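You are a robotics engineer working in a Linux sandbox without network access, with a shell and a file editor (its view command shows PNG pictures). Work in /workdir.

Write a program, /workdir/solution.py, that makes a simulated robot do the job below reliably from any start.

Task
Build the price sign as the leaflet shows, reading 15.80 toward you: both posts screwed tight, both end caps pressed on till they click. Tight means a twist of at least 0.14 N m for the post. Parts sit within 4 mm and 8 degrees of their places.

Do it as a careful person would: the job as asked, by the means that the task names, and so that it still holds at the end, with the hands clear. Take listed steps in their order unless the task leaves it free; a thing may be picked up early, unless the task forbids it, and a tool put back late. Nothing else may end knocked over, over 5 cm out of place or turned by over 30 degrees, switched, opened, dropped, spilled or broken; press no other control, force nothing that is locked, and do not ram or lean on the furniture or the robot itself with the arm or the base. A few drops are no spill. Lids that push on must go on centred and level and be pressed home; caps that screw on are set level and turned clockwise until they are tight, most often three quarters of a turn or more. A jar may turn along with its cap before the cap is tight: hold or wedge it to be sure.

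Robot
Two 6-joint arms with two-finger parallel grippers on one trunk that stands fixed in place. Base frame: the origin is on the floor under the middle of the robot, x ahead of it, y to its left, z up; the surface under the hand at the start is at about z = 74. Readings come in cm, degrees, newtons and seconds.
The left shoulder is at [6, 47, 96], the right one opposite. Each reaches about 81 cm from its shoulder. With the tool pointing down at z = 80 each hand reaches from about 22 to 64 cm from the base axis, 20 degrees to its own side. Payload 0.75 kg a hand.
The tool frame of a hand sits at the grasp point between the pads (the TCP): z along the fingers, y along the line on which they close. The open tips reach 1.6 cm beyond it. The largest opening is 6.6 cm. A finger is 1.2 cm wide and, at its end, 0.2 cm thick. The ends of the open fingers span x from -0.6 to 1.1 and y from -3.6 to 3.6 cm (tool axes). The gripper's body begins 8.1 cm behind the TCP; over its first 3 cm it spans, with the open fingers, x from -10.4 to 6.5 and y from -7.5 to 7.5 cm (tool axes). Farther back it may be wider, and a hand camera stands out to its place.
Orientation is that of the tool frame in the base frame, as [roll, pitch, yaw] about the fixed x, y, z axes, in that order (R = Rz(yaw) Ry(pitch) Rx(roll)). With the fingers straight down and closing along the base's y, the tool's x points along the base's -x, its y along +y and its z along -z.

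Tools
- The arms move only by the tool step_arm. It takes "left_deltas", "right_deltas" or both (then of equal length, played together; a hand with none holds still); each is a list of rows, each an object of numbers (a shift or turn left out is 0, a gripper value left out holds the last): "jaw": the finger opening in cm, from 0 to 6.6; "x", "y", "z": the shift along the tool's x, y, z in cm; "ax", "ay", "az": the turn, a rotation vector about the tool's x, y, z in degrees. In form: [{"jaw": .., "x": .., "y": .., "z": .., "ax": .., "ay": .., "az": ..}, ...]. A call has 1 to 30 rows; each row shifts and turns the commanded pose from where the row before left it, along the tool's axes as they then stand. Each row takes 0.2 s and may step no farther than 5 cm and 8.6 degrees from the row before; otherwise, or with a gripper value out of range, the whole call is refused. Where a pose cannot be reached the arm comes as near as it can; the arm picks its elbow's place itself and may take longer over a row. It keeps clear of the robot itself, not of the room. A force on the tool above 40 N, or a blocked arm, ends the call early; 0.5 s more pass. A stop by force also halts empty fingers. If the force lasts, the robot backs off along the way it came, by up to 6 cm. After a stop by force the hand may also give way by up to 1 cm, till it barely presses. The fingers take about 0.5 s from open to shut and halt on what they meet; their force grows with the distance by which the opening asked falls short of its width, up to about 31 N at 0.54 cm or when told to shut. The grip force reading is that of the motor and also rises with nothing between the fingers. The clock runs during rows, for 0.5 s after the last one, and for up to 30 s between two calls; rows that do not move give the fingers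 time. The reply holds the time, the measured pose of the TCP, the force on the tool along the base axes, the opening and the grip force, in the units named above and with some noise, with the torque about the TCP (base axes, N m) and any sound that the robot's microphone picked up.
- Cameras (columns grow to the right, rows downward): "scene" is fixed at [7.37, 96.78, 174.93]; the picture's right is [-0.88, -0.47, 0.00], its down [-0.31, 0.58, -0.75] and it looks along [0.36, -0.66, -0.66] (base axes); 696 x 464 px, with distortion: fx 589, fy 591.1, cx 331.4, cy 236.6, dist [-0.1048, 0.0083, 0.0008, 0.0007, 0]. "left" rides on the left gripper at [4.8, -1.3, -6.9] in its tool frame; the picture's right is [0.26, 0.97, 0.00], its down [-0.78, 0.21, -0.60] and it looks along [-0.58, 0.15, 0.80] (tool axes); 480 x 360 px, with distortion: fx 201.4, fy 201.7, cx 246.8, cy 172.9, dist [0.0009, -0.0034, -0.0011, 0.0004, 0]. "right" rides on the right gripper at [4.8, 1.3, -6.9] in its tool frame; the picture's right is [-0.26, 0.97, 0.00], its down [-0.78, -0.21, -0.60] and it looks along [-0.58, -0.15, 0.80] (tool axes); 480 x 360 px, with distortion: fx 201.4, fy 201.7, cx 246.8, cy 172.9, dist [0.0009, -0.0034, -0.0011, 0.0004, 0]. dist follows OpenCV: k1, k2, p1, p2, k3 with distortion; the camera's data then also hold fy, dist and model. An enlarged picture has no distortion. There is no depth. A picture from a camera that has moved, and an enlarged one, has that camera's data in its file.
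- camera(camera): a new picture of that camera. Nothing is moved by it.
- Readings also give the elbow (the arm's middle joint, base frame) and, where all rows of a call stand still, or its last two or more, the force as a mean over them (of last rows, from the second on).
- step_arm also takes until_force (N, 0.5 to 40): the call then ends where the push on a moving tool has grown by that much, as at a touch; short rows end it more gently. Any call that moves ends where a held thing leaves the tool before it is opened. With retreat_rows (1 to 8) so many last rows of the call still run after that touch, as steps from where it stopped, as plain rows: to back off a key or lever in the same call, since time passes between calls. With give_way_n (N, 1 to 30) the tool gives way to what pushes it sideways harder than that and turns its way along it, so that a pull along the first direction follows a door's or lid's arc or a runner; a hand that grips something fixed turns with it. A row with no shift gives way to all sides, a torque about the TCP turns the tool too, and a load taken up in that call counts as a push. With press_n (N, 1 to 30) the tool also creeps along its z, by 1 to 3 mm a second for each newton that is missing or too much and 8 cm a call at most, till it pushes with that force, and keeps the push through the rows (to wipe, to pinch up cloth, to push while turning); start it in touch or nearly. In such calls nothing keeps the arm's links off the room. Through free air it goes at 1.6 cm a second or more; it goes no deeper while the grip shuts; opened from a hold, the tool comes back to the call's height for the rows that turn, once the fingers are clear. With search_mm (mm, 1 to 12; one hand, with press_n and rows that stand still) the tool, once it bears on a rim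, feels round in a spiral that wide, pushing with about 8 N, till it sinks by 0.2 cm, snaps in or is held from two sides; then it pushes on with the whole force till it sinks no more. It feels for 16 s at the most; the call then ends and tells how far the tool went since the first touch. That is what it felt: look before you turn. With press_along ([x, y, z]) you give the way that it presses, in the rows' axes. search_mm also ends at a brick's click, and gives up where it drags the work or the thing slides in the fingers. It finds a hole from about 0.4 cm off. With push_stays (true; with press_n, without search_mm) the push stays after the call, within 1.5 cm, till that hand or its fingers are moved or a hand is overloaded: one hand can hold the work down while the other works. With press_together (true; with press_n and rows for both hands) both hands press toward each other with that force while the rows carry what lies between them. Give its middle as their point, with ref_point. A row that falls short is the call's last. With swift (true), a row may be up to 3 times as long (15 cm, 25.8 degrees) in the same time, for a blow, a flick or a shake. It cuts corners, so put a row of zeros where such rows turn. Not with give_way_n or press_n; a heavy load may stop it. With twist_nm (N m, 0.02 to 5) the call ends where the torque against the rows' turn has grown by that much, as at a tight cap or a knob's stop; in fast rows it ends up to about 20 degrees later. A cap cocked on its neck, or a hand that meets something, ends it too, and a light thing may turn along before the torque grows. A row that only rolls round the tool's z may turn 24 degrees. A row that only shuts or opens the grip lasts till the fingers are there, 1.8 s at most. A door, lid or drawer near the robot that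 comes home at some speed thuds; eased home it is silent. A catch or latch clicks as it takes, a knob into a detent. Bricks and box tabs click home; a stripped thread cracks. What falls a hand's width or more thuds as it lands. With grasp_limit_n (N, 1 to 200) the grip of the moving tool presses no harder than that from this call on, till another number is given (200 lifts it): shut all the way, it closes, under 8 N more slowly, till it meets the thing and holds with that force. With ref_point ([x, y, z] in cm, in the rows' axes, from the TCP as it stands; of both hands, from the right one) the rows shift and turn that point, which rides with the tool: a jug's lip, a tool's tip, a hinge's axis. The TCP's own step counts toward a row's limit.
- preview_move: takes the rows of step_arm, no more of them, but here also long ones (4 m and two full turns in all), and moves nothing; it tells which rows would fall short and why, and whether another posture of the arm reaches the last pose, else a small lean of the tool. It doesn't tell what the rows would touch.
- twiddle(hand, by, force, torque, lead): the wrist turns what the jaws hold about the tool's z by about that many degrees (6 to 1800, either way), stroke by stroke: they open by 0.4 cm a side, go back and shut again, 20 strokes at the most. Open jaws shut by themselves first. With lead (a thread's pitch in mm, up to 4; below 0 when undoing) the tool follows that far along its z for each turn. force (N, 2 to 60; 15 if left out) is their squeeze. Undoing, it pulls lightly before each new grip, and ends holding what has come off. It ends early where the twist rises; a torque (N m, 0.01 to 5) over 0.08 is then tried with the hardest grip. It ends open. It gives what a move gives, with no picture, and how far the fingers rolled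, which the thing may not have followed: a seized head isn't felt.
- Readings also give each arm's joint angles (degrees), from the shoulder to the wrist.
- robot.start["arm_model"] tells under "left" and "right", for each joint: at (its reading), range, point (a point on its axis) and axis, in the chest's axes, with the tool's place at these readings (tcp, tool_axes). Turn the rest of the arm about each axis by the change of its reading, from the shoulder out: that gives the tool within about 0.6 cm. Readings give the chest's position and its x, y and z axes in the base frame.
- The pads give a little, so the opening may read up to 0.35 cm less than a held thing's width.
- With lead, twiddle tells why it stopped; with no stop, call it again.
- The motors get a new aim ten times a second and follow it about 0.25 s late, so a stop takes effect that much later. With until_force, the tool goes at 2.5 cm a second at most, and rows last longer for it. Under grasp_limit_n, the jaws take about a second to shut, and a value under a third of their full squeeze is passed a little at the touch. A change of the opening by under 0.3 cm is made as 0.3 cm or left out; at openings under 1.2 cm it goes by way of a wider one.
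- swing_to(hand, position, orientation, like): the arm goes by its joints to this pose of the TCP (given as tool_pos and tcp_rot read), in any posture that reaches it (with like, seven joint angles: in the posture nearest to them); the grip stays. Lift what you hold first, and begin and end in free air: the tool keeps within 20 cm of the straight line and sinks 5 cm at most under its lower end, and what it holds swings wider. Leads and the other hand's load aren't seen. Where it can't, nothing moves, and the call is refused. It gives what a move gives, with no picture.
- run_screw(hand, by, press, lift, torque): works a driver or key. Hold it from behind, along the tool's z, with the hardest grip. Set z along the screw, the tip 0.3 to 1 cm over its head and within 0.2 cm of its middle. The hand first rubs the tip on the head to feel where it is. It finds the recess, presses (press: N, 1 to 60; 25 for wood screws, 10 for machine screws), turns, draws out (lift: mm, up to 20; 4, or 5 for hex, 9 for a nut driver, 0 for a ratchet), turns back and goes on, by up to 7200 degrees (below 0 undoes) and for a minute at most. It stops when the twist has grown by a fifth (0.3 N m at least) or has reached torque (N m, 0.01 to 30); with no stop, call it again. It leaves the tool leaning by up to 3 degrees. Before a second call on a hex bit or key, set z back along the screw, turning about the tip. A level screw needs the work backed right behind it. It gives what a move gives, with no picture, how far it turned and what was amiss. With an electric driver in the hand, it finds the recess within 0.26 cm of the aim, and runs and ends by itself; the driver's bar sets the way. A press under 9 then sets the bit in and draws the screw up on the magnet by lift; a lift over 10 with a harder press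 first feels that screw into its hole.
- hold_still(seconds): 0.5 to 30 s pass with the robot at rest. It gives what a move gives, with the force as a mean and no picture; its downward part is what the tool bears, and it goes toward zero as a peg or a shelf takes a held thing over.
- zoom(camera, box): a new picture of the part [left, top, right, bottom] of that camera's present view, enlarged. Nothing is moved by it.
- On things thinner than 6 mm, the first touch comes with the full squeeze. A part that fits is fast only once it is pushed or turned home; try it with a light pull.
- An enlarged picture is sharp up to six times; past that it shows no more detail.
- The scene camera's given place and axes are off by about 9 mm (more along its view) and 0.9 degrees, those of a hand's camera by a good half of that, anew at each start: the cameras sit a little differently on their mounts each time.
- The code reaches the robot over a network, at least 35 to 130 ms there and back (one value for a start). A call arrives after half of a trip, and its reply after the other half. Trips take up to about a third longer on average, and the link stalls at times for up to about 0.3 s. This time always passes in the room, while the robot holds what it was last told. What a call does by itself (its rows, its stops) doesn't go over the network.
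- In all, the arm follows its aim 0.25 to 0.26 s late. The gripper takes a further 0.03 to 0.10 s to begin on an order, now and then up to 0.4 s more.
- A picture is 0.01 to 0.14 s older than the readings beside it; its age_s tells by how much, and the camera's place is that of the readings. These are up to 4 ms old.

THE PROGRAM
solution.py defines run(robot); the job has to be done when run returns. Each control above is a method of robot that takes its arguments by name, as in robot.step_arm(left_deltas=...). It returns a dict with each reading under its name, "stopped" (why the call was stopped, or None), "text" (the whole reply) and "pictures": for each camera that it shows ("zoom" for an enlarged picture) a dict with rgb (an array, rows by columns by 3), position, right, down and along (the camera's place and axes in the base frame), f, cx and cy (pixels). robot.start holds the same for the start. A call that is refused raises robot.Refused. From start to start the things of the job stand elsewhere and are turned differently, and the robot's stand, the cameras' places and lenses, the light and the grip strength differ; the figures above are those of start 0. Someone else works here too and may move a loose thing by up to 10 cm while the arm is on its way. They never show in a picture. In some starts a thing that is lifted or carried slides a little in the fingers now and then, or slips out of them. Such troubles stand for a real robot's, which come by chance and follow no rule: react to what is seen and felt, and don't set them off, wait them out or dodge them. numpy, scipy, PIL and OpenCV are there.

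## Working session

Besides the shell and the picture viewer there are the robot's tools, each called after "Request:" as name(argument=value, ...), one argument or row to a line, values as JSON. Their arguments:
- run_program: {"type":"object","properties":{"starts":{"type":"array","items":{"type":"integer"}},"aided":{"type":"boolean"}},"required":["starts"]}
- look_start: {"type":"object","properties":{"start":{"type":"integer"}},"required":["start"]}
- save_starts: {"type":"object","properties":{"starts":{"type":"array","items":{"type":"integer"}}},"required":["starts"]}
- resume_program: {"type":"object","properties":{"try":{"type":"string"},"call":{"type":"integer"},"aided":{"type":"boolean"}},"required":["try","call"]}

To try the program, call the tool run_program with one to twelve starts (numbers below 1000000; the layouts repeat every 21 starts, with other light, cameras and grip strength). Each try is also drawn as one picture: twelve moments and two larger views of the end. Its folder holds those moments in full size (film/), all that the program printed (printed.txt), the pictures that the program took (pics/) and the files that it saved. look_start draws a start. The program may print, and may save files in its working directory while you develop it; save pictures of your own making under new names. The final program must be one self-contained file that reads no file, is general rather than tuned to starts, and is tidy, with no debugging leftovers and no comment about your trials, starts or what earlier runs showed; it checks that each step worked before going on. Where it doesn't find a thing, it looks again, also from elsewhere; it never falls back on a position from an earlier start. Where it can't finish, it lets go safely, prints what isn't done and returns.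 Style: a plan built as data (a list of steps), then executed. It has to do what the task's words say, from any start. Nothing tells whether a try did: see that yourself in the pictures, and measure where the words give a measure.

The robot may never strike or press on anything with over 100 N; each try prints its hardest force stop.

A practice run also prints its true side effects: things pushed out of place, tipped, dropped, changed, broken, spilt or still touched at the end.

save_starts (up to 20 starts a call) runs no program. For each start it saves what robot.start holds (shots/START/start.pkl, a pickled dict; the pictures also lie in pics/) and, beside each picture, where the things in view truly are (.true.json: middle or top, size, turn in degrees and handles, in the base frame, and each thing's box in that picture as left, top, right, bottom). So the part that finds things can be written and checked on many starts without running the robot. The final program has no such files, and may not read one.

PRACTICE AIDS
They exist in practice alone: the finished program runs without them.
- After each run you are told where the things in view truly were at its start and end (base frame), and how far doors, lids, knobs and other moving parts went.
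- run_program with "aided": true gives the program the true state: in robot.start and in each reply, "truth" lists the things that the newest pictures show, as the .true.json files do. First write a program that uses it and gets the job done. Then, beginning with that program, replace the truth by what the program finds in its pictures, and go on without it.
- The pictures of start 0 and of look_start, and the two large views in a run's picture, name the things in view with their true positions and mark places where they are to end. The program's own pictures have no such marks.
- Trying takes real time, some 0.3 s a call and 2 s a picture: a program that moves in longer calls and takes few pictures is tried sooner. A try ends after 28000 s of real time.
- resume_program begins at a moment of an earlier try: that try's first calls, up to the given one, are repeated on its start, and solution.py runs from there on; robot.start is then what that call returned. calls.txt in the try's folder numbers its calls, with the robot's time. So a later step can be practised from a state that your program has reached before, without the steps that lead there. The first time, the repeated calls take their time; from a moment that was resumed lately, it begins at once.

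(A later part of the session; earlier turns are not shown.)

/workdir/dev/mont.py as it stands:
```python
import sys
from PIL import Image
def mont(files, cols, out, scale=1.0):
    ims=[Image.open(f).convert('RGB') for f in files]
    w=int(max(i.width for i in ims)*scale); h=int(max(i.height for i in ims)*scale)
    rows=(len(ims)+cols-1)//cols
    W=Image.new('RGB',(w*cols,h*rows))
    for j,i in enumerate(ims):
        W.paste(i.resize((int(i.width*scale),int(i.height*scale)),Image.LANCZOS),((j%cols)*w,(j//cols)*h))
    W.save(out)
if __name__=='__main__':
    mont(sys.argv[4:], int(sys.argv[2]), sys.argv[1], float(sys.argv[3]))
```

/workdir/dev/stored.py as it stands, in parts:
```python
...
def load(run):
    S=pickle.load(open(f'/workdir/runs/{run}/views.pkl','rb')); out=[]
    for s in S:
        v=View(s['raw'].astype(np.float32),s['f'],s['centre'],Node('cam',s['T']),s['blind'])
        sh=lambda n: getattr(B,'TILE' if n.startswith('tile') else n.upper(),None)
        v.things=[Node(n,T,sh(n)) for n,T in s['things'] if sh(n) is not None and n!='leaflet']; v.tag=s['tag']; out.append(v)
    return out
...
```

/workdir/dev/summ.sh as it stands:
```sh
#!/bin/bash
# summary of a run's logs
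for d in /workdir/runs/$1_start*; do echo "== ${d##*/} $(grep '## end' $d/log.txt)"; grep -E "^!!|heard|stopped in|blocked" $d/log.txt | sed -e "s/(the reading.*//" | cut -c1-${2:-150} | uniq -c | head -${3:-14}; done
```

```bash
cd /workdir; dev/summ.sh 046 150 12 | grep -v "held thing left\|snap" | cut -c1-170; grep -n "seat the rail" runs/046_start238/log.txt | head -1; awk '/## .* seat the rail/{f=1} f' runs/046_start238/log.txt | cut -c1-170 | head -60
```

```text
== 046_start231 ## end call 1073 cpu 112 wall 1322
      1 !! TROUBLE press the left cap on : the left cap is not where it was
== 046_start234 ## end call 1130 cpu 109 wall 1452
      1   [279 step_arm] {} stopped in row 4 (left hand): the force on the tool passed its limit at 40 N 
== 046_start238 ## end call 1176 cpu 120 wall 1426
      1 !! TROUBLE lay the right post ready : the right post is not where it was
      1 !! TROUBLE seat the rail : the rail does not go into its place
      1   [996 step_arm] {} stopped in row 1 (right hand): the force on the tool passed its limit at 40 N 
      1 !! TROUBLE seat the rail : the right arm was stopped: stopped in row 1 (right hand): the force on the tool passed its limit at 40 N 
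      1 !! TROUBLE seat the rail : the rail does not go into its place
      1 !! TROUBLE seat the rail : the right arm cannot go straight there
      3 !! TROUBLE seat the rail : the rail cannot be brought there as it is held
      1 !! GAVE UP
== 046_start239 ## end call 1092 cpu 120 wall 1377
      1 !! TROUBLE lay the left post ready : the left post is not where it was
      1   [265 step_arm] {} stopped in row 27 (left hand): the arm was blocked; the commanded pose is now the measured | ['time_s: 449.0', 'stops so far: 1']
      1   [347 step_arm] {} stopped in row 18 (left hand): the force on the tool passed its limit at 40 N 
== 046_start242 ## end call 1277 cpu 129 wall 1637
      1   [176 step_arm] {}  | ['time_s: 285.0', 'heard: thud']
      2 !! TROUBLE lay the right post ready : the right post is not where it was
      1   [262 step_arm] {} stopped in row 28 (left hand): the arm was blocked; the commanded pose is now the measured | ['time_s: 436.7', 'stops so far: 1']
      1   [341 step_arm] {} stopped in row 24 (left hand): the force on the tool passed its limit at 40 N 
      1   [357 step_arm] {} stopped in row 23 (left hand): the force on the tool passed its limit at 40 N 
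      1   [1165 step_arm] {} stopped in row 1 (right hand): the force on the tool passed its limit at 40 N 
      1   [1168 step_arm] {} stopped in row 1 (right hand): the force on the tool passed its limit at 40 N 
      1   [1171 step_arm] {} stopped in row 1 (right hand): the force on the tool passed its limit at 40 N 
== 046_start246 ## end call 1208 cpu 102 wall 1458
      1 !! TROUBLE lay the right post ready : the left arm cannot reach that pose
      1   [245 step_arm] {} stopped in row 18 (left hand): the force on the tool passed its limit at 40 N 
      1 !! TROUBLE press the right cap on : the right cap has shifted in the fingers
== 046_start247 ## end call 1230 cpu 114 wall 1493
      1   [232 step_arm] {} stopped in row 30 (left hand): the arm was blocked; the commanded pose is now the measured | ['time_s: 382.2', 'stops so far: 1']
      3 !! TROUBLE press the right cap on : the right cap has shifted in the fingers
      1 !! TROUBLE press the right cap on : the right cap is not where it was
      3 !! TROUBLE press the right cap on : not found: right cap
      1 !! GAVE UP
== 046_start248 ## end call 1107 cpu 98 wall 1380
      1 !! TROUBLE lay the left post ready : the left post is not where it was
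316:## 32 seat the rail call 829 cpu 97 wall 1053
## 32 seat the rail call 829 cpu 97 wall 1053
  v166 [836] right f197 0.1s  (2)
  v167 [838] right f382 0.1s  (2)
   jaw 2.7 2.8 lean 7.628549265270472 skew 1.2102729050488265e-15 q [20. 53. 63.  8. 61. 98.] at [-0.45  0.    2.05]
  v168 [842] right f197 0.1s rail:1.00 (2)
  v169 [845] right f197 0.2s rail:0.99 (2)
  v170 [847] scene f1163 0.4s rail:0.99 card:0.69 flash:0.72 left post:0.71 right post:0.00 (8)
  v171 [848] right f197 0.2s rail:0.98 (2)
  v172 [849] right f197 0.2s rail:0.98 (2)
  v173 [860] right f197 0.2s rail:1.00 (2)
   at [ 0.15  0.02  1.35  0.08 -0.41 -0.12] [-12.3 -20.5  -7.4]
  v174 [862] right f197 0.2s rail:1.00 (2)
  v175 [869] right f197 0.2s rail:1.00 (2)
   at [-0.05 -0.03  2.86  0.61  0.6   0.03] [-5.3 -9.6 -3.8]
  v176 [871] right f197 0.2s rail:0.99 (2)
  v177 [878] right f197 0.2s rail:1.00 (2)
   at [-0.15  0.05  2.91  0.33  0.48  0.05] [-12.5 -22.6  -9.1]
  v178 [880] scene f1163 0.4s rail:0.94 card:0.68 flash:0.72 left post:0.71 right post:0.00 (8)
  v179 [881] right f197 0.2s rail:0.95 (2)
  v180 [884] right f197 0.2s rail:0.98 (2)
  v181 [890] right f197 0.2s rail:0.98 (2)
   at [ 0.19 -0.02  0.81 -0.2  -0.31 -0.07] [-11.5 -18.4  -7. ]
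  v182 [892] right f197 0.2s rail:0.97 (2)
  v183 [896] right f197 0.3s frame:0.31 rail:1.00 (3)
   at [ 0.02 -0.16  3.28  0.37  0.59 -0.28] [-14.3 -24.   -9.8]
  v184 [898] right f197 0.2s frame:0.46 rail:0.97 (3)
  v185 [905] right f197 0.2s rail:0.98 (2)
   at [-0.03  0.15  2.76  0.51  0.25 -0.03] [-13.7 -22.   -9.4]
  v186 [907] scene f1163 0.4s rail:0.98 card:0.68 flash:0.72 left post:0.70 right post:0.00 (8)
  v187 [908] right f197 0.2s rail:1.00 (2)
  v188 [911] right f197 0.3s rail:0.98 (2)
  v189 [917] right f197 0.2s rail:0.98 (2)
   at [-0.22 -0.01  3.16  0.17 -0.08 -0.18] [-2.1 -1.3 -2.5]
  v190 [919] right f197 0.2s rail:0.96 (2)
  v191 [927] right f197 0.2s rail:0.98 (2)
   at [ 0.22  0.03  2.22 -0.19  0.36  0.11] [-13.  -20.9  -8.8]
!! TROUBLE seat the rail : the rail does not go into its place
  v192 [933] right f197 0.2s rail:0.97 (2)
  v193 [935] scene f1163 0.4s rail:1.00 card:0.67 flash:0.72 left post:0.65 right post:0.00 (8)
  v194 [936] right f197 0.2s rail:0.97 (2)
  v195 [937] right f197 0.2s rail:0.97 (2)
  v196 [941] right f197 0.2s rail:1.00 (2)
   at [ 0.07 -0.    2.53  0.04  0.1   0.04] [-12.5 -20.9  -9.6]
  v197 [943] right f197 0.2s rail:1.00 (2)
  v198 [949] right f197 0.2s rail:0.98 (2)
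   at [ 0.   -0.01  3.06  0.15  0.58 -0.08] [-12.4 -21.   -8.4]
  v199 [951] right f197 0.2s rail:0.96 (2)
  v200 [956] right f197 0.2s rail:0.98 (2)
   at [-0.23 -0.03  2.95  0.36  0.26 -0.14] [-13.9 -23.4  -9.5]
  v201 [958] scene f1163 0.4s rail:0.94 card:0.67 flash:0.73 right post:0.00 (8)
  v202 [959] right f197 0.2s rail:1.00 (2)
  v203 [962] right f197 0.2s rail:0.98 (2)
  v204 [965] right f197 0.2s rail:0.97 (2)
   at [ 0.21  0.08  3.23  0.11 -0.07  0.09] [-14.3 -22.5  -9.8]
  v205 [967] right f197 0.2s rail:0.98 (2)
  v206 [973] right f197 0.3s rail:0.98 (3)
   at [-0.02 -0.22  2.85  0.35  0.12  0.17] [-13.8 -23.   -9.7]
  v207 [975] right f197 0.2s rail:0.99 (3)
  v208 [982] right f197 0.2s rail:0.98 (2)
   at [-0.12  0.17  3.12  0.48  0.35 -0.05] [-15.2 -24.7  -9.1]
```

```bash
cd /workdir; cat > dev/pecks.sh <<'E'
#!/bin/bash
for d in /workdir/runs/$1_start*; do echo -n "${d##*/}: "; awk '/^## /{if(n)printf "%s:%d ",t,n; n=0; t=$5; if($3=="seat"&&$5=="tile")t=$6; if($3=="press"||$3=="screw")t=substr($5,1,1)$6} /^   at /{n++} END{print ""}' $d/log.txt; done
E
chmod +x dev/pecks.sh; dev/pecks.sh 04[056]; rm -f /tmp/m.png; d=runs/046_start238/v; python3 dev/mont.py /tmp/m.png 3 0.8 $d/166.jpg $d/168.jpg $d/169.jpg $d/170.jpg $d/172.jpg $d/181.jpg
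```

```text
040_start214: lpost:1 rpost:1 frame:1 "1":1 "5":1 ".":1 "8":1 "0":1 rail:1 lcap:1 rcap:2 card:1 
040_start233: lpost:1 rpost:1 frame:1 "1":1 "5":1 ".":1 "8":1 "0":1 rail:1 lcap:1 rcap:1 
040_start236: lpost:1 rpost:1 frame:1 "1":1 "5":1 ".":1 "8":1 "0":1 rail:1 lcap:1 rcap:5 card:2 
040_start237: lpost:2 rpost:1 frame:1 "1":1 "5":1 ".":1 "8":1 "0":1 rail:1 lcap:6 
040_start240: lpost:2 rpost:1 frame:7 "1":1 "5":1 ".":1 "8":1 "0":1 rail:1 lcap:3 rcap:1 card:8 
040_start243: lpost:2 rpost:1 frame:1 "1":1 "5":1 ".":1 "8":1 "0":1 rail:1 lcap:1 rcap:1 
040_start244: lpost:2 rpost:2 frame:1 "1":1 "5":1 ".":1 "8":1 "0":1 rail:1 lcap:1 rcap:1 card:1 
045_start232: lpost:1 rpost:1 frame:1 "1":1 "5":1 ".":1 "8":1 "0":1 rail:1 lcap:1 rcap:1 card:10 
045_start233: lpost:1 rpost:1 frame:1 "1":1 "5":1 ".":1 "8":1 "0":2 rail:1 lcap:1 rcap:1 card:1 
045_start237: lpost:1 rpost:1 frame:1 "1":1 "5":1 ".":1 "8":1 "0":1 rail:1 lcap:1 rcap:1 card:1 
045_start239: 
045_start243: lpost:1 rpost:2 frame:1 "1":2 "5":1 ".":1 "8":1 "0":3 rail:1 lcap:1 rcap:1 card:1 
045_start245: lpost:2 rpost:1 frame:4 "1":1 "5":2 ".":1 "8":1 "0":1 rail:1 lcap:1 rcap:1 card:1 
046_start231: lpost:1 rpost:1 frame:1 "1":2 "5":1 ".":1 "8":1 "0":1 rail:1 lcap:1 rcap:1 card:1 
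046_start234: lpost:2 rpost:1 frame:1 "1":1 "5":1 ".":1 "8":1 "0":1 rail:1 lcap:1 rcap:1 card:1 
046_start238: lpost:1 rpost:1 frame:1 "1":1 "5":1 ".":1 "8":1 "0":1 rail:29 
046_start239: lpost:1 rpost:1 frame:1 "1":1 "5":1 ".":1 "8":1 "0":1 rail:1 lcap:1 rcap:1 card:1 
046_start242: lpost:2 rpost:1 frame:1 "1":2 "5":1 ".":1 "8":2 "0":1 rail:1 lcap:1 rcap:1 card:4 
046_start246: lpost:1 rpost:4 frame:1 "1":1 "5":1 ".":1 "8":2 "0":1 rail:1 lcap:1 rcap:1 card:1 
046_start247: lpost:1 rpost:1 frame:1 "1":1 "5":1 ".":1 "8":1 "0":1 rail:1 lcap:1 rcap:3 
046_start248: lpost:1 rpost:1 frame:1 "1":1 "5":1 ".":1 "8":1 "0":1 rail:1 lcap:1 rcap:1 card:1 
```

View /tmp/m.png

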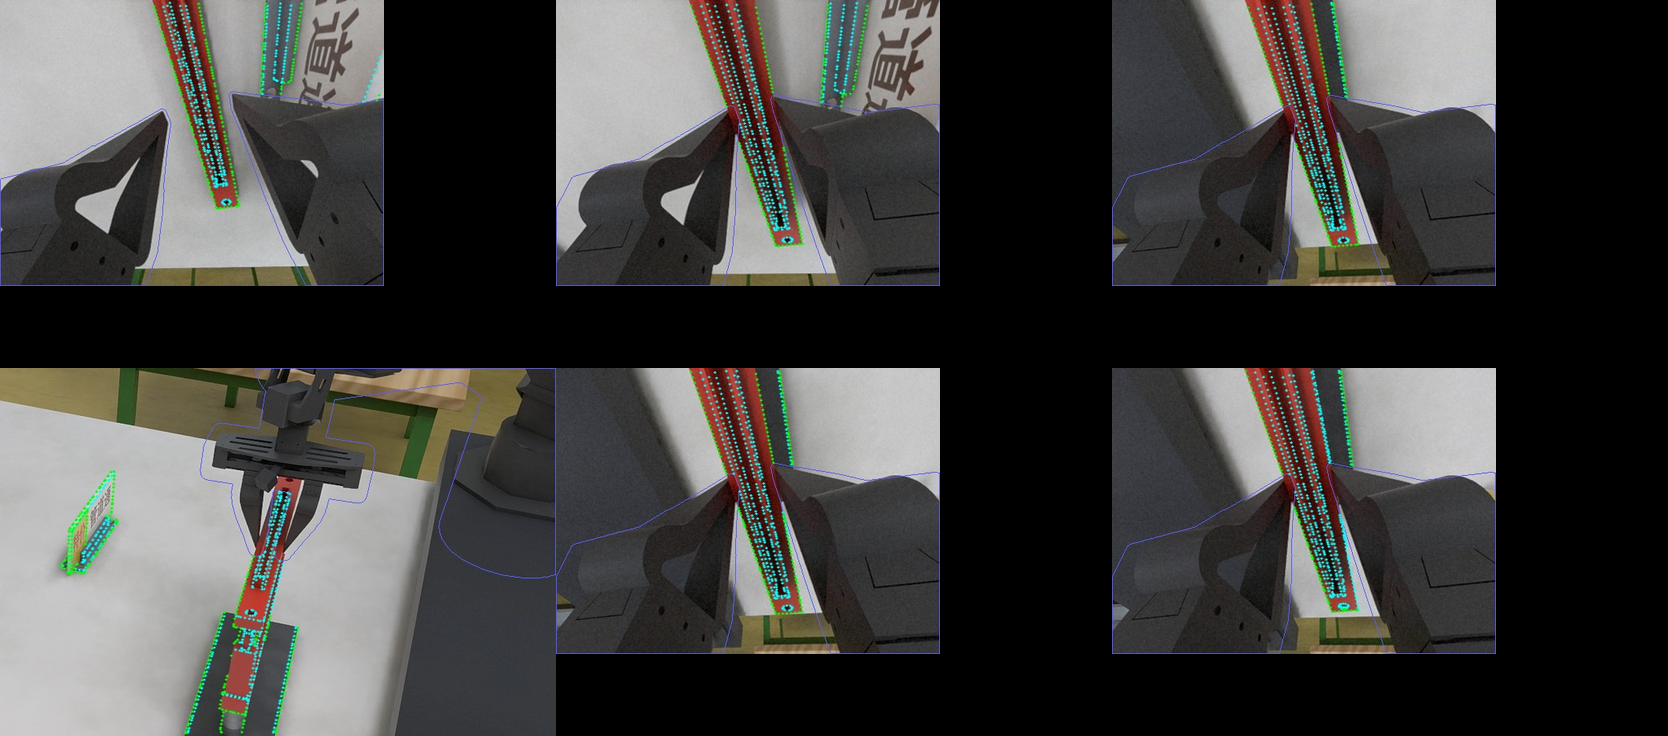

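```bash
cd /workdir; awk '/## .* press the right cap/{f=1} f' runs/046_start247/log.txt | cut -c1-150 | head -48; echo; awk '/## .* press the right cap/{f=1} f' runs/046_start246/log.txt | cut -c1-150 | head -12
```

```text
## 34 press the right cap on call 932 cpu 89 wall 1130
  v169 [939] right f197 0.0s  (3)
  v170 [941] right f309 0.0s  (1)
   jaw 2.04 2.2 lean 0.07936089012410599 skew 0.0 q [ -2.  23. 124.  -2.  33.  -6.] at [-0.08 -0.29  2.15]
  v171 [945] right f197 0.0s right cap:1.00 (1)
  v172 [948] right f197 0.2s card:0.05 right cap:0.95 (5)
  v173 [950] scene f3067 0.2s frame:0.31 tile "0":0.57 right cap:0.76 (4)
  v174 [951] right f339 0.1s base:0.43 right cap:0.77 (3)
  v175 [952] right f339 0.1s base:0.43 right cap:0.77 (3)
  v176 [961] right f197 0.2s card:0.09 right cap:0.30 (5)
  v177 [961] right f197 0.2s card:0.09 right cap:0.31 (5)
  v178 [961] right f197 0.2s card:0.09 right cap:0.31 (5)
!! TROUBLE press the right cap on : the right cap has shifted in the fingers
  v179 [967] right f197 0.2s base:0.75 card:0.03 right cap:0.94 (5)
  v180 [969] scene f3063 0.1s tile "0":0.62 right cap:0.80 (4)
  v181 [970] right f339 0.2s base:0.46 right cap:0.74 (3)
  v182 [972] right f330 0.1s base:0.42 right cap:0.75 (3)
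  v183 [985] right f197 0.2s right cap:0.25 (3)
  v184 [985] right f197 0.2s right cap:0.27 (3)
  v185 [985] right f197 0.2s right cap:0.29 (3)
!! TROUBLE press the right cap on : the right cap has shifted in the fingers
  v186 [991] right f197 0.2s card:0.05 right cap:0.92 (5)
  v187 [993] scene f3063 0.1s tile "0":0.58 right cap:1.00 (4)
  v188 [994] right f341 0.1s base:0.42 right cap:0.77 (3)
  v189 [996] right f328 0.2s base:0.39 right cap:0.73 (3)
  v190 [1006] right f197 0.2s right cap:0.24 (3)
  v191 [1006] right f197 0.2s right cap:0.28 (3)
  v192 [1006] right f197 0.2s right cap:0.27 (3)
!! TROUBLE press the right cap on : the right cap has shifted in the fingers
  v193 [1012] right f197 0.2s card:0.11 right cap:0.98 (5)
  v194 [1014] scene f3063 0.1s right cap:0.93 (3)
  v195 [1015] right f340 0.1s right cap:0.77 (3)
  v196 [1018] right f330 0.1s right cap:0.73 (3)
  v197 [1026] right f197 0.2s card:0.10 right cap:0.26 (4)
  v198 [1026] right f197 0.2s card:0.10 right cap:0.27 (4)
  v199 [1026] right f197 0.3s card:0.09 right cap:0.66 (4)
   at [ 0.39 -0.07  0.93 -0.44 -4.05  0.09] [-2.  -3.1 -2.8]
  v200 [1028] right f319 0.1s right cap:0.59 (3)
  v201 [1028] right f319 0.2s right cap:0.66 (3)
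  v202 [1028] right f319 0.2s right cap:0.44 (3)
  v203 [1035] right f197 0.1s right cap:0.68 (3)
  v204 [1035] right f197 0.2s right cap:0.64 (3)
  v205 [1035] right f197 0.2s right cap:0.66 (3)
   at [-0.36  0.07  2.67  0.53 -0.56  0.11] [-3.  -2.7 -2.9]
  v206 [1037] right f325 0.1s right cap:0.68 (3)
  v207 [1037] right f325 0.1s right cap:0.64 (3)
  v208 [1037] right f325 0.1s right cap:0.57 (3)
  v209 [1045] right f197 0.1s right cap:0.57 (3)

## 34 press the right cap on call 1080 cpu 96 wall 1274
  v196 [1087] right f197 0.1s card stand:0.36 card:0.66 (4)
  v197 [1089] right f326 0.0s  (1)
   jaw 2.09 2.2 lean 0.0998987083424824 skew 0.0 q [  -5.   27.  116.    2.   37. -134.] at [-0.15  0.26  2.15]
  v198 [1094] right f197 0.1s right cap:1.00 (2)
  v199 [1099] right f197 0.2s base:0.43 flash:0.75 right cap:1.00 (6)
  v200 [1101] scene f3038 0.1s card stand:0.74 card:0.57 right cap:0.86 (6)
  v201 [1102] right f363 0.1s right cap:0.81 (3)
  v202 [1104] right f361 0.1s right cap:0.84 (3)
  v203 [1120] right f197 0.2s card:0.67 flash:0.68 right cap:0.32 (6)
  v204 [1120] right f197 0.2s card:0.67 flash:0.68 right cap:0.40 (6)
  v205 [1120] right f197 0.2s card:0.67 flash:0.68 right cap:0.40 (6)
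```

```bash
cd /workdir; rm -f /tmp/m.png; d=runs/046_start247/v; e=runs/046_start246/v; python3 dev/mont.py /tmp/m.png 4 0.85 $d/172.jpg $d/175.jpg $d/176.jpg $d/183.jpg  $d/199.jpg $d/203.jpg $e/202.jpg $e/203.jpg
```

```text
(no output)
```

View /tmp/m.png

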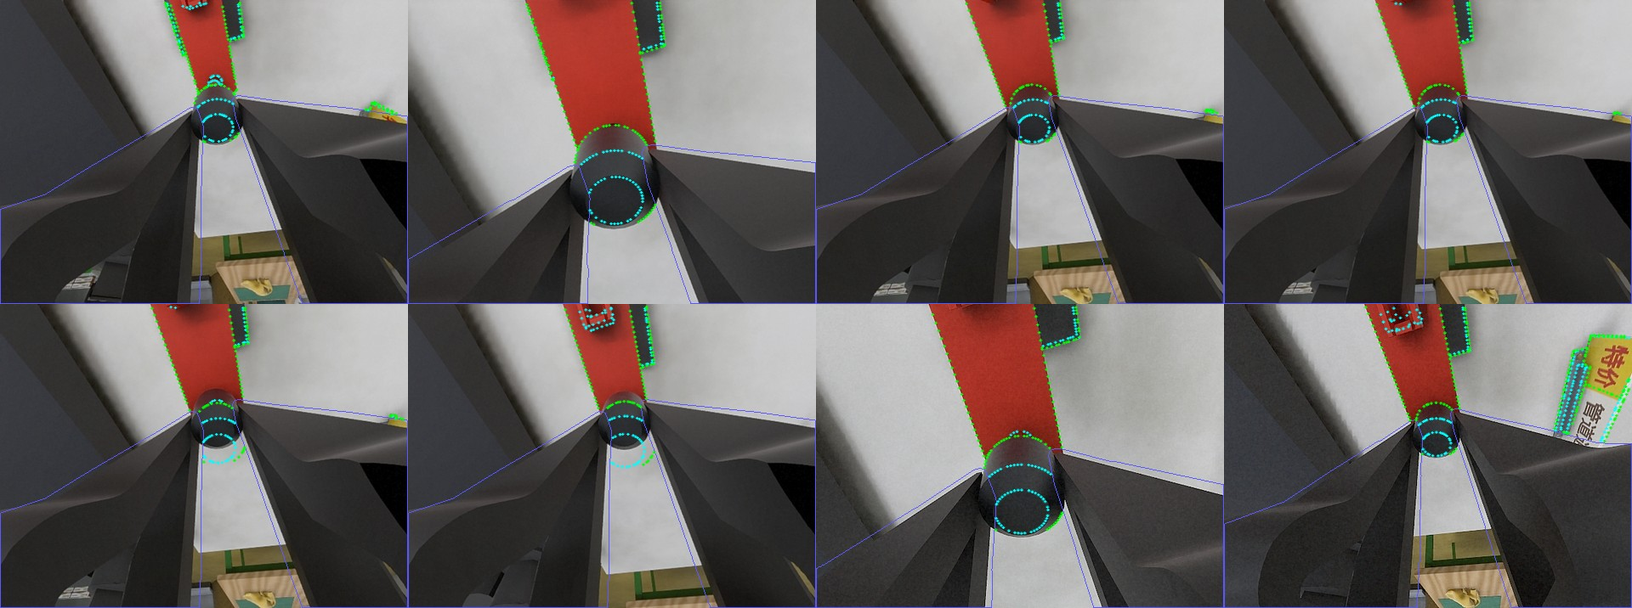

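```bash
cd /workdir; for d in runs/03[6-9]_* runs/04[0-6]_*; do awk -v d=${d##*/} '/^## /{t=$0} /thud|left the tool/{print d, substr(t,4,36), "|", substr($0,1,22), ($0~/thud/?"thud":""), ($0~/left the tool/?"LEFT":"")}' $d/log.txt; done | uniq | head -50; grep -B8 -A12 "thud" runs/046_start242/log.txt | cut -c1-140; grep -B4 -A9 "left the tool" runs/046_start239/log.txt | cut -c1-140 | head -24
```

```text
036_start212 11 draw the base within reach call 2 |   [319 step_arm] {} st  LEFT
036_start215 11 draw the base within reach call 2 |   [256 step_arm] {} st  LEFT
036_start215 11 draw the base within reach call 2 |   [280 step_arm] {} st  LEFT
036_start220 11 draw the base within reach call 2 |   [265 step_arm] {} st  LEFT
040_start233 11 draw the base within reach call 2 |   [284 step_arm] {} st  LEFT
040_start233 11 draw the base within reach call 2 |   [298 step_arm] {} st  LEFT
040_start233 11 draw the base within reach call 2 |   [380 step_arm] {} st  LEFT
040_start236 11 draw the base within reach call 2 |   [268 step_arm] {} st  LEFT
040_start236 11 draw the base within reach call 2 |   [288 step_arm] {} st  LEFT
040_start236 11 draw the base within reach call 2 |   [315 step_arm] {} st  LEFT
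040_start237 11 draw the base within reach call 2 |   [271 step_arm] {} st  LEFT
040_start237 11 draw the base within reach call 2 |   [286 step_arm] {} st  LEFT
040_start237 11 draw the base within reach call 2 |   [300 step_arm] {} st  LEFT
040_start237 11 draw the base within reach call 2 |   [314 step_arm] {} st  LEFT
040_start237 11 draw the base within reach call 2 |   [328 step_arm] {} st  LEFT
040_start237 11 draw the base within reach call 2 |   [407 step_arm] {} st  LEFT
040_start243 11 draw the base within reach call 1 |   [212 step_arm] {} st  LEFT
040_start243 11 draw the base within reach call 1 |   [227 step_arm] {} st  LEFT
040_start243 11 draw the base within reach call 1 |   [241 step_arm] {} st  LEFT
040_start243 11 draw the base within reach call 1 |   [255 step_arm] {} st  LEFT
040_start243 11 draw the base within reach call 1 |   [269 step_arm] {} st  LEFT
040_start243 11 draw the base within reach call 1 |   [283 step_arm] {} st  LEFT
040_start243 11 draw the base within reach call 1 |   [297 step_arm] {} st  LEFT
040_start243 11 draw the base within reach call 1 |   [317 step_arm] {} st  LEFT
043_start212  |   [61 step_arm] {} sto  LEFT
045_start232 11 draw the base within reach call 2 |   [268 step_arm] {} st  LEFT
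045_start232 11 draw the base within reach call 2 |   [313 step_arm] {} st  LEFT
045_start232 11 draw the base within reach call 2 |   [327 step_arm] {} st  LEFT
045_start232 11 draw the base within reach call 2 |   [342 step_arm] {} st  LEFT
045_start232 11 draw the base within reach call 2 |   [365 step_arm] {} st  LEFT
045_start232 11 draw the base within reach call 2 |   [427 step_arm] {} st  LEFT
045_start232 11 draw the base within reach call 2 |   [441 step_arm] {} st  LEFT
045_start233 11 draw the base within reach call 2 |   [298 step_arm] {} st  LEFT
045_start237 11 draw the base within reach call 2 |   [271 step_arm] {} st  LEFT
045_start237 11 draw the base within reach call 2 |   [286 step_arm] {} st  LEFT
045_start237 11 draw the base within reach call 2 |   [300 step_arm] {} st  LEFT
045_start237 11 draw the base within reach call 2 |   [314 step_arm] {} st  LEFT
045_start237 11 draw the base within reach call 2 |   [328 step_arm] {} st  LEFT
045_start243 11 draw the base within reach call 1 |   [213 step_arm] {} st  LEFT
045_start243 11 draw the base within reach call 1 |   [255 step_arm] {} st  LEFT
045_start243 11 draw the base within reach call 1 |   [269 step_arm] {} st  LEFT
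045_start243 11 draw the base within reach call 1 |   [283 step_arm] {} st  LEFT
045_start243 11 draw the base within reach call 1 |   [297 step_arm] {} st  LEFT
045_start243 11 draw the base within reach call 1 |   [311 step_arm] {} st  LEFT
045_start243 11 draw the base within reach call 1 |   [331 step_arm] {} st  LEFT
045_start245 11 draw the base within reach call 2 |   [297 step_arm] {} st  LEFT
045_start245 11 draw the base within reach call 2 |   [311 step_arm] {} st  LEFT
045_start245 11 draw the base within reach call 2 |   [325 step_arm] {} st  LEFT
045_start245 11 draw the base within reach call 2 |   [394 step_arm] {} st  LEFT
045_start245 11 draw the base within reach call 2 |   [409 step_arm] {} st  LEFT
  v034 [157] right f353 0.2s right cap:0.58 (2)
   jaw 2.38 2.5 lean 44.8743620897834 skew 0.0 q [ 59.  56.  71. -37.  87. 143.] at [0.88 0.   4.66]
  v035 [161] right f197 0.2s right post:0.63 (2)
  v036 [161] right f197 0.2s right post:0.64 spigot:0.58 (3)
  v037 [161] right f197 0.2s right post:0.64 spigot:0.61 (3)
  v038 [166] right f197 0.1s right post:0.69 (4)
  v039 [166] right f197 0.2s right post:0.88 spigot:0.03 (5)
  v040 [168] right f197 0.3s right post:0.82 spigot:0.27 (3)
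  [176 step_arm] {}  | ['time_s: 285.0', 'heard: thud']
  v041 [178] right f197 0.4s right post:0.38 spigot:0.68 (3)
  v042 [178] right f197 0.5s right post:0.38 spigot:0.66 (3)
  v043 [178] right f197 0.4s right post:0.37 spigot:0.52 (3)
!! TROUBLE lay the right post ready : the right post is not where it was
  v044 [187] scene f551 0.6s frame:0.75 card:0.45 flash:0.37 tile "1":0.54 tile "5":0.71 tile "9":0.68 right cap:0.67 spigot:0.64 (20)
   examine right post scene [ 41.89 -20.98  75.26] -20.0 0.0 [0.97 0.67 0.98 0.68 0.72 0.54 0.97 0.73 0.97 0.97]
  v045 [191] right f197 0.3s rack:0.72 base:0.72 tile "8":0.47 tile "9":0.59 left post:0.75 (11)
   examine right post right [ 41.85 -20.96  75.3 ] 178.0 -0.0 [0.93 0.79 0.98 0.96 0.79 0.8  0.96 0.57 0.97 0.97]
  v046 [195] right f197 0.4s base:0.67 right post:0.21 spigot:0.08 (5)
  v047 [195] right f197 0.5s base:0.67 right post:0.19 spigot:0.09 (5)
  v048 [195] right f197 0.4s base:0.67 right post:0.21 spigot:0.01 (5)
!! TROUBLE lay the right post ready : the right post is not where it was
## 7 lay the left post ready call 152 cpu 23 wall 222
  v032 [155] left f197 0.4s  (8)
  v033 [157] left f376 0.5s  (7)
   jaw 2.38 2.5 lean 44.80432528181564 skew 0.0 q [ 28.  34. 124. -96.  38. 151.] at [0.88 0.   4.66]
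  [161 step_arm] {} stopped in row 5 (left hand): the held thing left the tool; the commanded pose is now the  | ['time_s: 249.8']
!! TROUBLE lay the left post ready : the left arm was stopped: stopped in row 5 (left hand): the held thing left the tool; the commanded pos
  v034 [170] scene f410 0.5s frame:0.50 card stand:0.63 card:0.74 flash:0.05 tile "1":0.67 tile "9":0.40 right post:0.75 spigot:0.68 (19)
   examine left post scene [47.43 38.49 75.26] -137.0 -0.0 [0.97 0.68 0.97 0.71 0.83 0.51 0.59 0.41 0.97 0.97]
  v035 [174] left f197 0.2s stud:0.63 spigot:0.67 (13)
   examine left post left [47.46 38.51 75.27] 27.0 0.0 [0.96 0.72 0.96 0.73 0.77 0.96 0.56 0.96 0.96 0.96]
  v036 [178] left f197 0.3s left post:0.18 spigot:0.00 (7)
  v037 [178] left f197 0.2s left post:0.17 spigot:0.01 (7)
  v038 [178] left f197 0.3s left post:0.24 spigot:0.00 (7)
!! TROUBLE lay the left post ready : the left post is not where it was
  v039 [185] scene f410 1.3s frame:0.50 card stand:0.63 card:0.72 flash:0.05 tile "1":0.67 tile "9":0.40 right post:0.74 spigot:0.68 (19)
--
  v067 [276] left f353 0.0s stud:0.75 (2)
   drag [-0.38  0.14  0.2 ] [-1.59 -1.76 -0.43] [27.2 -1.8 -6.6] 0.84
   drag [0.24 0.15 0.34] [-1.76 -1.87 -0.67] [24.4 -0.5 -5.1] 0.78
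   drag [ 0.21 -0.29  0.49] [-1.9  -1.67 -0.8 ] [24.7 -1.3 -3.7] 0.76
  [287 step_arm] {} stopped in row 7 (left hand): the held thing left the tool; the commanded pose is now the  | ['time_s: 478.6', 'stops so
  v068 [292] scene f1398 0.4s base:0.26 flash:0.51 tile "1":0.73 tile "9":0.70 stud:0.15 stud:0.61 (15)
  v069 [292] scene f1398 0.3s flash:0.51 tile "1":0.73 tile "9":0.70 stud:0.50 stud:0.41 (15)
  v070 [292] scene f1398 0.5s flash:0.51 tile "1":0.73 tile "9":0.70 stud:0.28 stud:0.31 (15)awk: fatal: cannot open file `runs/038_start211/log.txt' for reading: No such file or directory
```

```bash
cd /workdir; rm -f /tmp/m.png; d=runs/046_start242/v; e=runs/046_start239/v; sed -n '166,178p' runs/046_start242/calls.txt | cut -c1-110; grep -A3 "v048" runs/046_start242/log.txt | cut -c1-140; grep -A2 "v039" runs/046_start239/log.txt | cut -c1-140;  python3 dev/mont.py /tmp/m.png 4 0.85 $d/038.jpg $d/040.jpg $d/041.jpg $d/046.jpg  $e/032.jpg $e/033.jpg $e/035.jpg $e/036.jpg
```

```text
166 274.6 s zoom
167 276.7 s step_arm
168 276.8 s zoom
169 278.4 s step_arm
170 279.2 s step_arm
171 280.0 s step_arm
172 281.0 s step_arm
173 281.8 s step_arm
174 282.6 s step_arm
175 284.0 s step_arm
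176 285.0 s step_arm
177 286.4 s step_arm
178 286.5 s zoom
  v048 [195] right f197 0.4s base:0.67 right post:0.21 spigot:0.01 (5)
!! TROUBLE lay the right post ready : the right post is not where it was
  v049 [202] scene f551 1.2s card:0.41 flash:0.37 tile "1":0.54 tile "5":0.71 tile "9":0.69 right cap:0.66 spigot:0.65 (20)
   examine right post scene [ 45.24 -13.53  75.26] -170.0 -0.0 [0.99 0.67 0.69 0.99 0.82 0.47 0.99 0.93 0.99 0.99]
  v039 [185] scene f410 1.3s frame:0.50 card stand:0.63 card:0.72 flash:0.05 tile "1":0.67 tile "9":0.40 right post:0.74 spigot:0.68 (19)
   examine left post scene [42.39 46.53 75.25] 14.0 0.0 [0.53 0.97 0.73 0.59 0.47 0.6  0.66 0.49 0.97 0.97]
  v040 [189] left f197 0.3s tile "0":0.65 tile "6":0.71 tile "9":0.47 (14)
```

View /tmp/m.png

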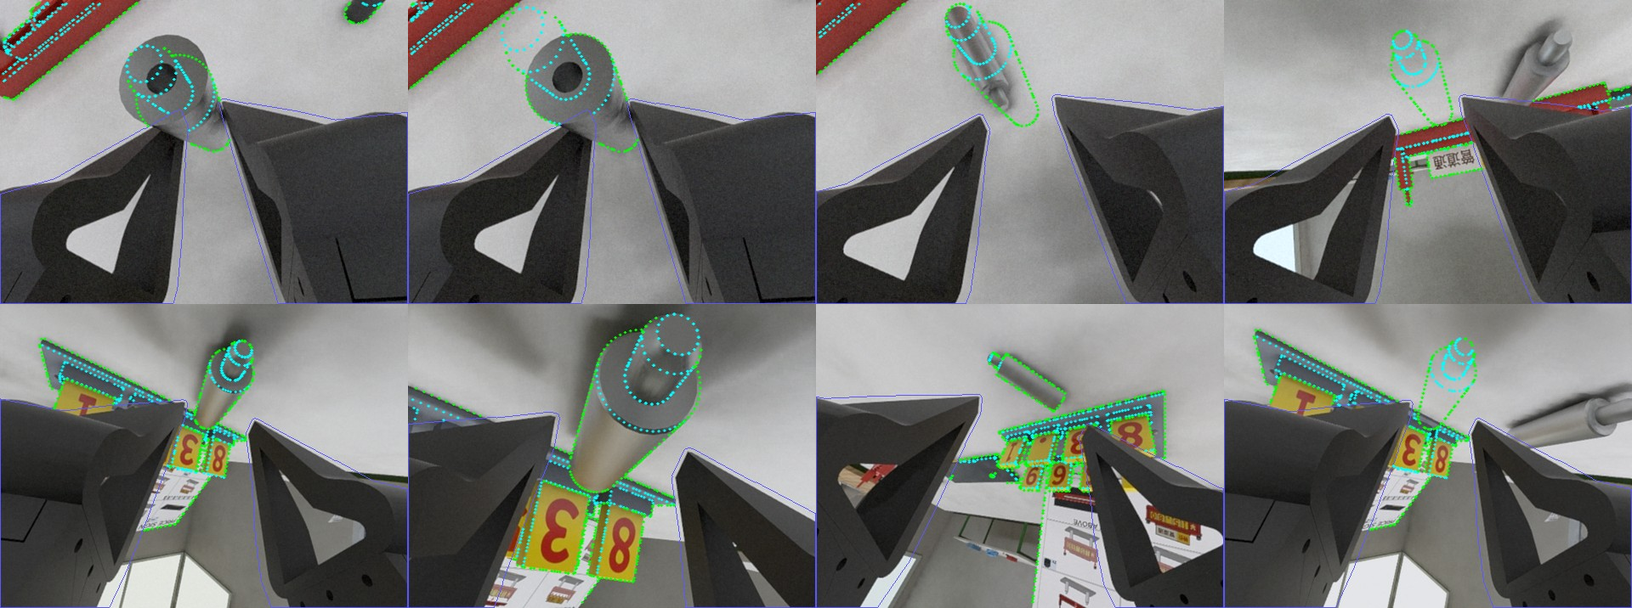

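```bash
cd /workdir; grep -n "examine.*post\|cmp\|^## [5-9] \|v03[0-4]" runs/046_start242/log.txt | head -22 | cut -c1-190; rm -f /tmp/m.png; d=runs/046_start242/v;  python3 dev/mont.py /tmp/m.png 4 0.85 $d/033.jpg $d/034.jpg $d/035.jpg $d/037.jpg
```

```text
9:   examine left post scene [ 38.47 -17.29  75.23] -47.0 -0.0 [0.79 0.41 0.95 0.78 0.37 0.95 0.46 0.95 0.95]
10:   examine right post scene [68.81 32.64 75.19] 54.0 -0.0 [0.51 0.63 0.81 0.66 0.59 0.5  0.56 0.46 0.64 0.67]
14:   cmp frame(57,-16 h-90 up1.0) d0.5 y-90; rail(62,-25 h91 up1.0) d0.6 y-89; card(70,-20 h-90 up1.0) d0.6 y-90; left post(38,-17 h-71 up-0.0) d0.5 y-71; right post(69,33 h82 up0.0) d0.5 y
37:   examine left post right [ 37.12 -17.03  75.25] 124.0 -0.0 [0.62 0.6  0.63 0.54 0.63 0.62 0.64 0.61 0.61 0.67]
43:   examine right post left [68.45 31.97 75.23] 175.0 0.0 [0.76 0.5  0.6  0.65 0.37 0.4  0.54 0.48 0.55 0.76]
45:   cmp frame(56,-17 h-90 up1.0) d0.5 y-90; rail(61,-26 h91 up1.0) d0.7 y-89; card(69,-21 h-90 up1.0) d0.7 y-90; left post(68,32 h82 up0.0) d0.3 y82; right post(37,-17 h107 up-0.0) d0.9 y-
50:## 5 lay the left cap ready call 106 cpu 19 wall 164
59:## 6 lay the right cap ready call 127 cpu 22 wall 196
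64:  v030 [145] right f197 0.1s right cap:0.96 (1)
65:  v031 [147] right f197 0.1s right cap:1.00 (1)
66:  v032 [152] right f197 0.1s  (1)
68:## 7 lay the left post ready call 152 cpu 25 wall 236
70:## 8 lay the right post ready call 152 cpu 25 wall 236
71:  v033 [155] right f197 0.1s right post:0.71 right cap:0.48 spigot:0.28 (4)
72:  v034 [157] right f353 0.2s right cap:0.58 (2)
86:   examine right post scene [ 41.89 -20.98  75.26] -20.0 0.0 [0.97 0.67 0.98 0.68 0.72 0.54 0.97 0.73 0.97 0.97]
88:   examine right post right [ 41.85 -20.96  75.3 ] 178.0 -0.0 [0.93 0.79 0.98 0.96 0.79 0.8  0.96 0.57 0.97 0.97]
94:   examine right post scene [ 45.24 -13.53  75.26] -170.0 -0.0 [0.99 0.67 0.69 0.99 0.82 0.47 0.99 0.93 0.99 0.99]
96:   examine right post right [ 45.28 -13.57  75.27] -88.0 0.0 [0.97 0.79 0.97 0.78 0.78 0.81 0.97 0.97 0.97 0.97]
105:## 9 lay the frame ready call 226 cpu 70 wall 413
```

View /tmp/m.png

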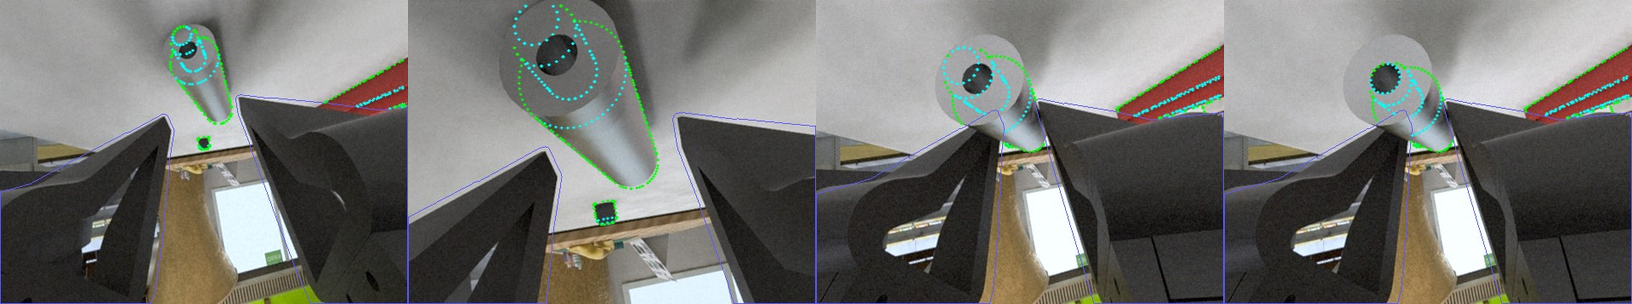

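```bash
cd /workdir; sed -n '34,43p' runs/046_start242/log.txt | cut -c1-150; ls runs/046_start242/pics | sed -n '40,90p' | grep png | tr '\n' ' '; grep -h "examine.*post \(left\|right\)" runs/04[056]_*/log.txt | awk -F'[][]' '{n=split($4,a," "); m=0; for(i=1;i<=n;i++) if(a[i]>m)m=a[i]; printf "%.2f ",m}'
```

```text
  v015 [84] right f197 0.3s card:0.53 flash:0.63 right post:0.62 (10)
   examine frame right [ 56.31 -16.47  79.55] -90.0 1.0 [0.91 0.78 0.44 0.15 0.48 0.53 0.91 0.82 0.89 0.89]
  v016 [87] right f197 0.4s rack:0.69 base:0.50 card stand:0.73 card:0.05 tile ".":0.57 (13)
   examine left post right [ 37.12 -17.03  75.25] 124.0 -0.0 [0.62 0.6  0.63 0.54 0.63 0.62 0.64 0.61 0.61 0.67]
  v017 [91] right f197 0.7s base:0.73 card:0.12 left post:0.44 spigot:0.35 (10)
   examine left cap right [44.23  2.19 75.07] 63.0 1.0 [1.   0.77 0.72 0.66 0.52 0.44 0.37 0.25 0.79 1.  ]
  v018 [97] left f197 0.5s base:0.64 frame:0.58 rail:0.67 card:0.39 flash:0.59 left cap:0.37 stud:0.41 (15)
   examine right cap left [47.38 23.86 75.08] 12.0 1.0 [0.96 0.76 0.81 0.67 0.28 0.31 0.31 0.34 0.81 0.96]
  v019 [101] left f197 0.3s right post:0.34 spigot:0.68 (10)
   examine right post left [68.45 31.97 75.23] 175.0 0.0 [0.76 0.5  0.6  0.65 0.37 0.4  0.54 0.48 0.55 0.76]
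039_zoom.png 044_zoom.png 050_zoom.png 056_zoom.png 066_zoom.png 068_zoom.png 069_zoom.png 075_zoom.png 079_zoom.png 088_zoom.png 092_zoom.png 095_zoom.png 099_zoom.png 1001_zoom.png 100_zoom.png 1014_zoom.png 1017_zoom.png 1020_zoom.png 1022_zoom.png 102_zoom.png 1030_zoom.png 1035_zoom.png 1037_zoom.png 1038_zoom.png 103_zoom.png 1040_zoom.png 0.98 0.84 0.95 0.98 0.98 0.98 0.99 0.98 0.79 0.85 0.97 0.97 0.97 0.93 0.98 0.95 0.98 0.96 0.98 0.97 0.99 0.99 0.94 0.98 0.98 0.96 0.95 0.92 0.97 0.96 0.76 0.97 0.98 0.96 0.97 0.97 0.98 0.96 0.96 0.67 0.76 0.98 0.97 0.98 0.97 0.95 0.91 0.97 0.81 0.81 
```

```bash
cd /workdir; rm -f /tmp/m.png; d=runs/046_start242; ls $d/pics | grep -E "^(08[6-9]|09[0-2]|10[0-3])_.*png" | tr '\n' ' '; sed -n '86,90p' $d/calls.txt; python3 dev/mont.py /tmp/m.png 3 1 $d/v/016.jpg $d/pics/088_zoom.png $d/pics/089_zoom.png $d/v/019.jpg $d/pics/102_zoom.png $d/pics/103_zoom.png
```

```text
088_zoom.png 092_zoom.png 100_zoom.png 102_zoom.png 103_zoom.png 86 142.3 s step_arm
87 142.4 s zoom
88 143.1 s zoom
89 143.6 s preview_move
90 146.5 s step_armTraceback (most recent call last):
  File "/workdir/dev/mont.py", line 12, in <module>
    mont(sys.argv[4:], int(sys.argv[2]), sys.argv[1], float(sys.argv[3]))
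    ~~~~^^^^^^^^^^^^^^^^^^^^^^^^^^^^^^^^^^^^^^^^^^^^^^^^^^^^^^^^^^^^^^^^^
  File "/workdir/dev/mont.py", line 4, in mont
    ims=[Image.open(f).convert('RGB') for f in files]
         ~~~~~~~~~~^^^
    fp = builtins.open(filename, "rb")
FileNotFoundError: [Errno 2] No such file or directory: 'runs/046_start242/pics/089_zoom.png'
```

View /tmp/m.png

```text
The path /tmp/m.png does not exist. Please provide a valid path.
```

```bash
cd /workdir; rm -f /tmp/m.png; d=runs/046_start242; python3 dev/mont.py /tmp/m.png 4 0.85 $d/v/016.jpg $d/pics/088_zoom.png $d/v/019.jpg $d/pics/102_zoom.png
```

```text
(no output)
```

View /tmp/m.png

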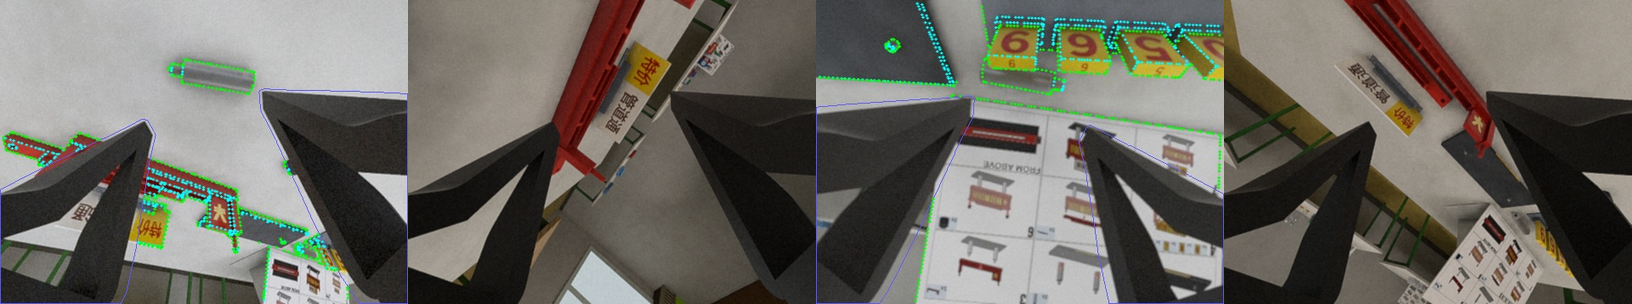

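```bash
cd /workdir; rm -f /tmp/m.png; d=runs/046_start242; ls $d/pics | grep -c png; grep -c zoom $d/calls.txt; n=$(head -88 $d/calls.txt | grep -c "zoom\|camera"); echo $n; ls $d/pics | grep png | sort -n | head -24 | tr '\n' ' '; cat $d/pics/039_zoom.json | head -c 400
```

```text
262
256
34
000_left.png 000_right.png 000_scene.png 008_zoom.png 009_zoom.png 011_zoom.png 012_zoom.png 013_zoom.png 014_zoom.png 015_zoom.png 016_zoom.png 018_zoom.png 019_zoom.png 020_zoom.png 021_scene.png 026_zoom.png 028_zoom.png 029_zoom.png 033_zoom.png 039_zoom.png 044_zoom.png 050_zoom.png 056_zoom.png 066_zoom.png {"position": [38.21, -10.78, 92.87], "right": [-0.63, -0.3151, -0.7098], "down": [-0.3472, 0.9318, -0.1053], "along": [0.6946, 0.1801, -0.6965], "f": 197.0, "cx": 247.5, "cy": 170.9, "age_s": 0.033}
```

```bash
cd /workdir; rm -f /tmp/m.png; d=runs/046_start242; ls $d/pics | grep png | sort -n | sed -n '22,36p' | tr '\n' ' '; grep -n zoom $d/calls.txt | sed -n '28,36p' | tr '\n' ' '; python3 - <<'E'
import json,glob
for f in sorted(glob.glob('/workdir/runs/046_start242/pics/0[6-9]*_zoom.json')):
    j=json.load(open(f)); print(f[-13:],j['position'],j['f'])
E
```

```text
050_zoom.png 056_zoom.png 066_zoom.png 068_zoom.png 069_zoom.png 075_zoom.png 079_zoom.png 088_zoom.png 092_zoom.png 095_zoom.png 099_zoom.png 100_zoom.png 102_zoom.png 103_zoom.png 106_zoom.png 81:81 135.1 s zoom 82:82 135.9 s zoom 84:84 138.4 s zoom 85:85 139.4 s zoom 87:87 142.4 s zoom 88:88 143.1 s zoom 91:91 146.6 s zoom 92:92 147.2 s zoom 97:97 160.2 s zoom 066_zoom.json [42.97, -22.0, 110.83] 575.7
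068_zoom.json [42.99, -22.01, 110.83] 460.8
069_zoom.json [42.99, -22.01, 110.84] 197.0
075_zoom.json [49.41, -47.22, 88.55] 197.0
079_zoom.json [65.83, -18.73, 98.03] 197.0
088_zoom.json [35.39, -13.18, 86.77] 197.0
092_zoom.json [60.88, -17.93, 96.54] 197.0
095_zoom.json [64.39, -34.01, 90.65] 197.0
099_zoom.json [46.9, -25.83, 99.29] 197.0
```

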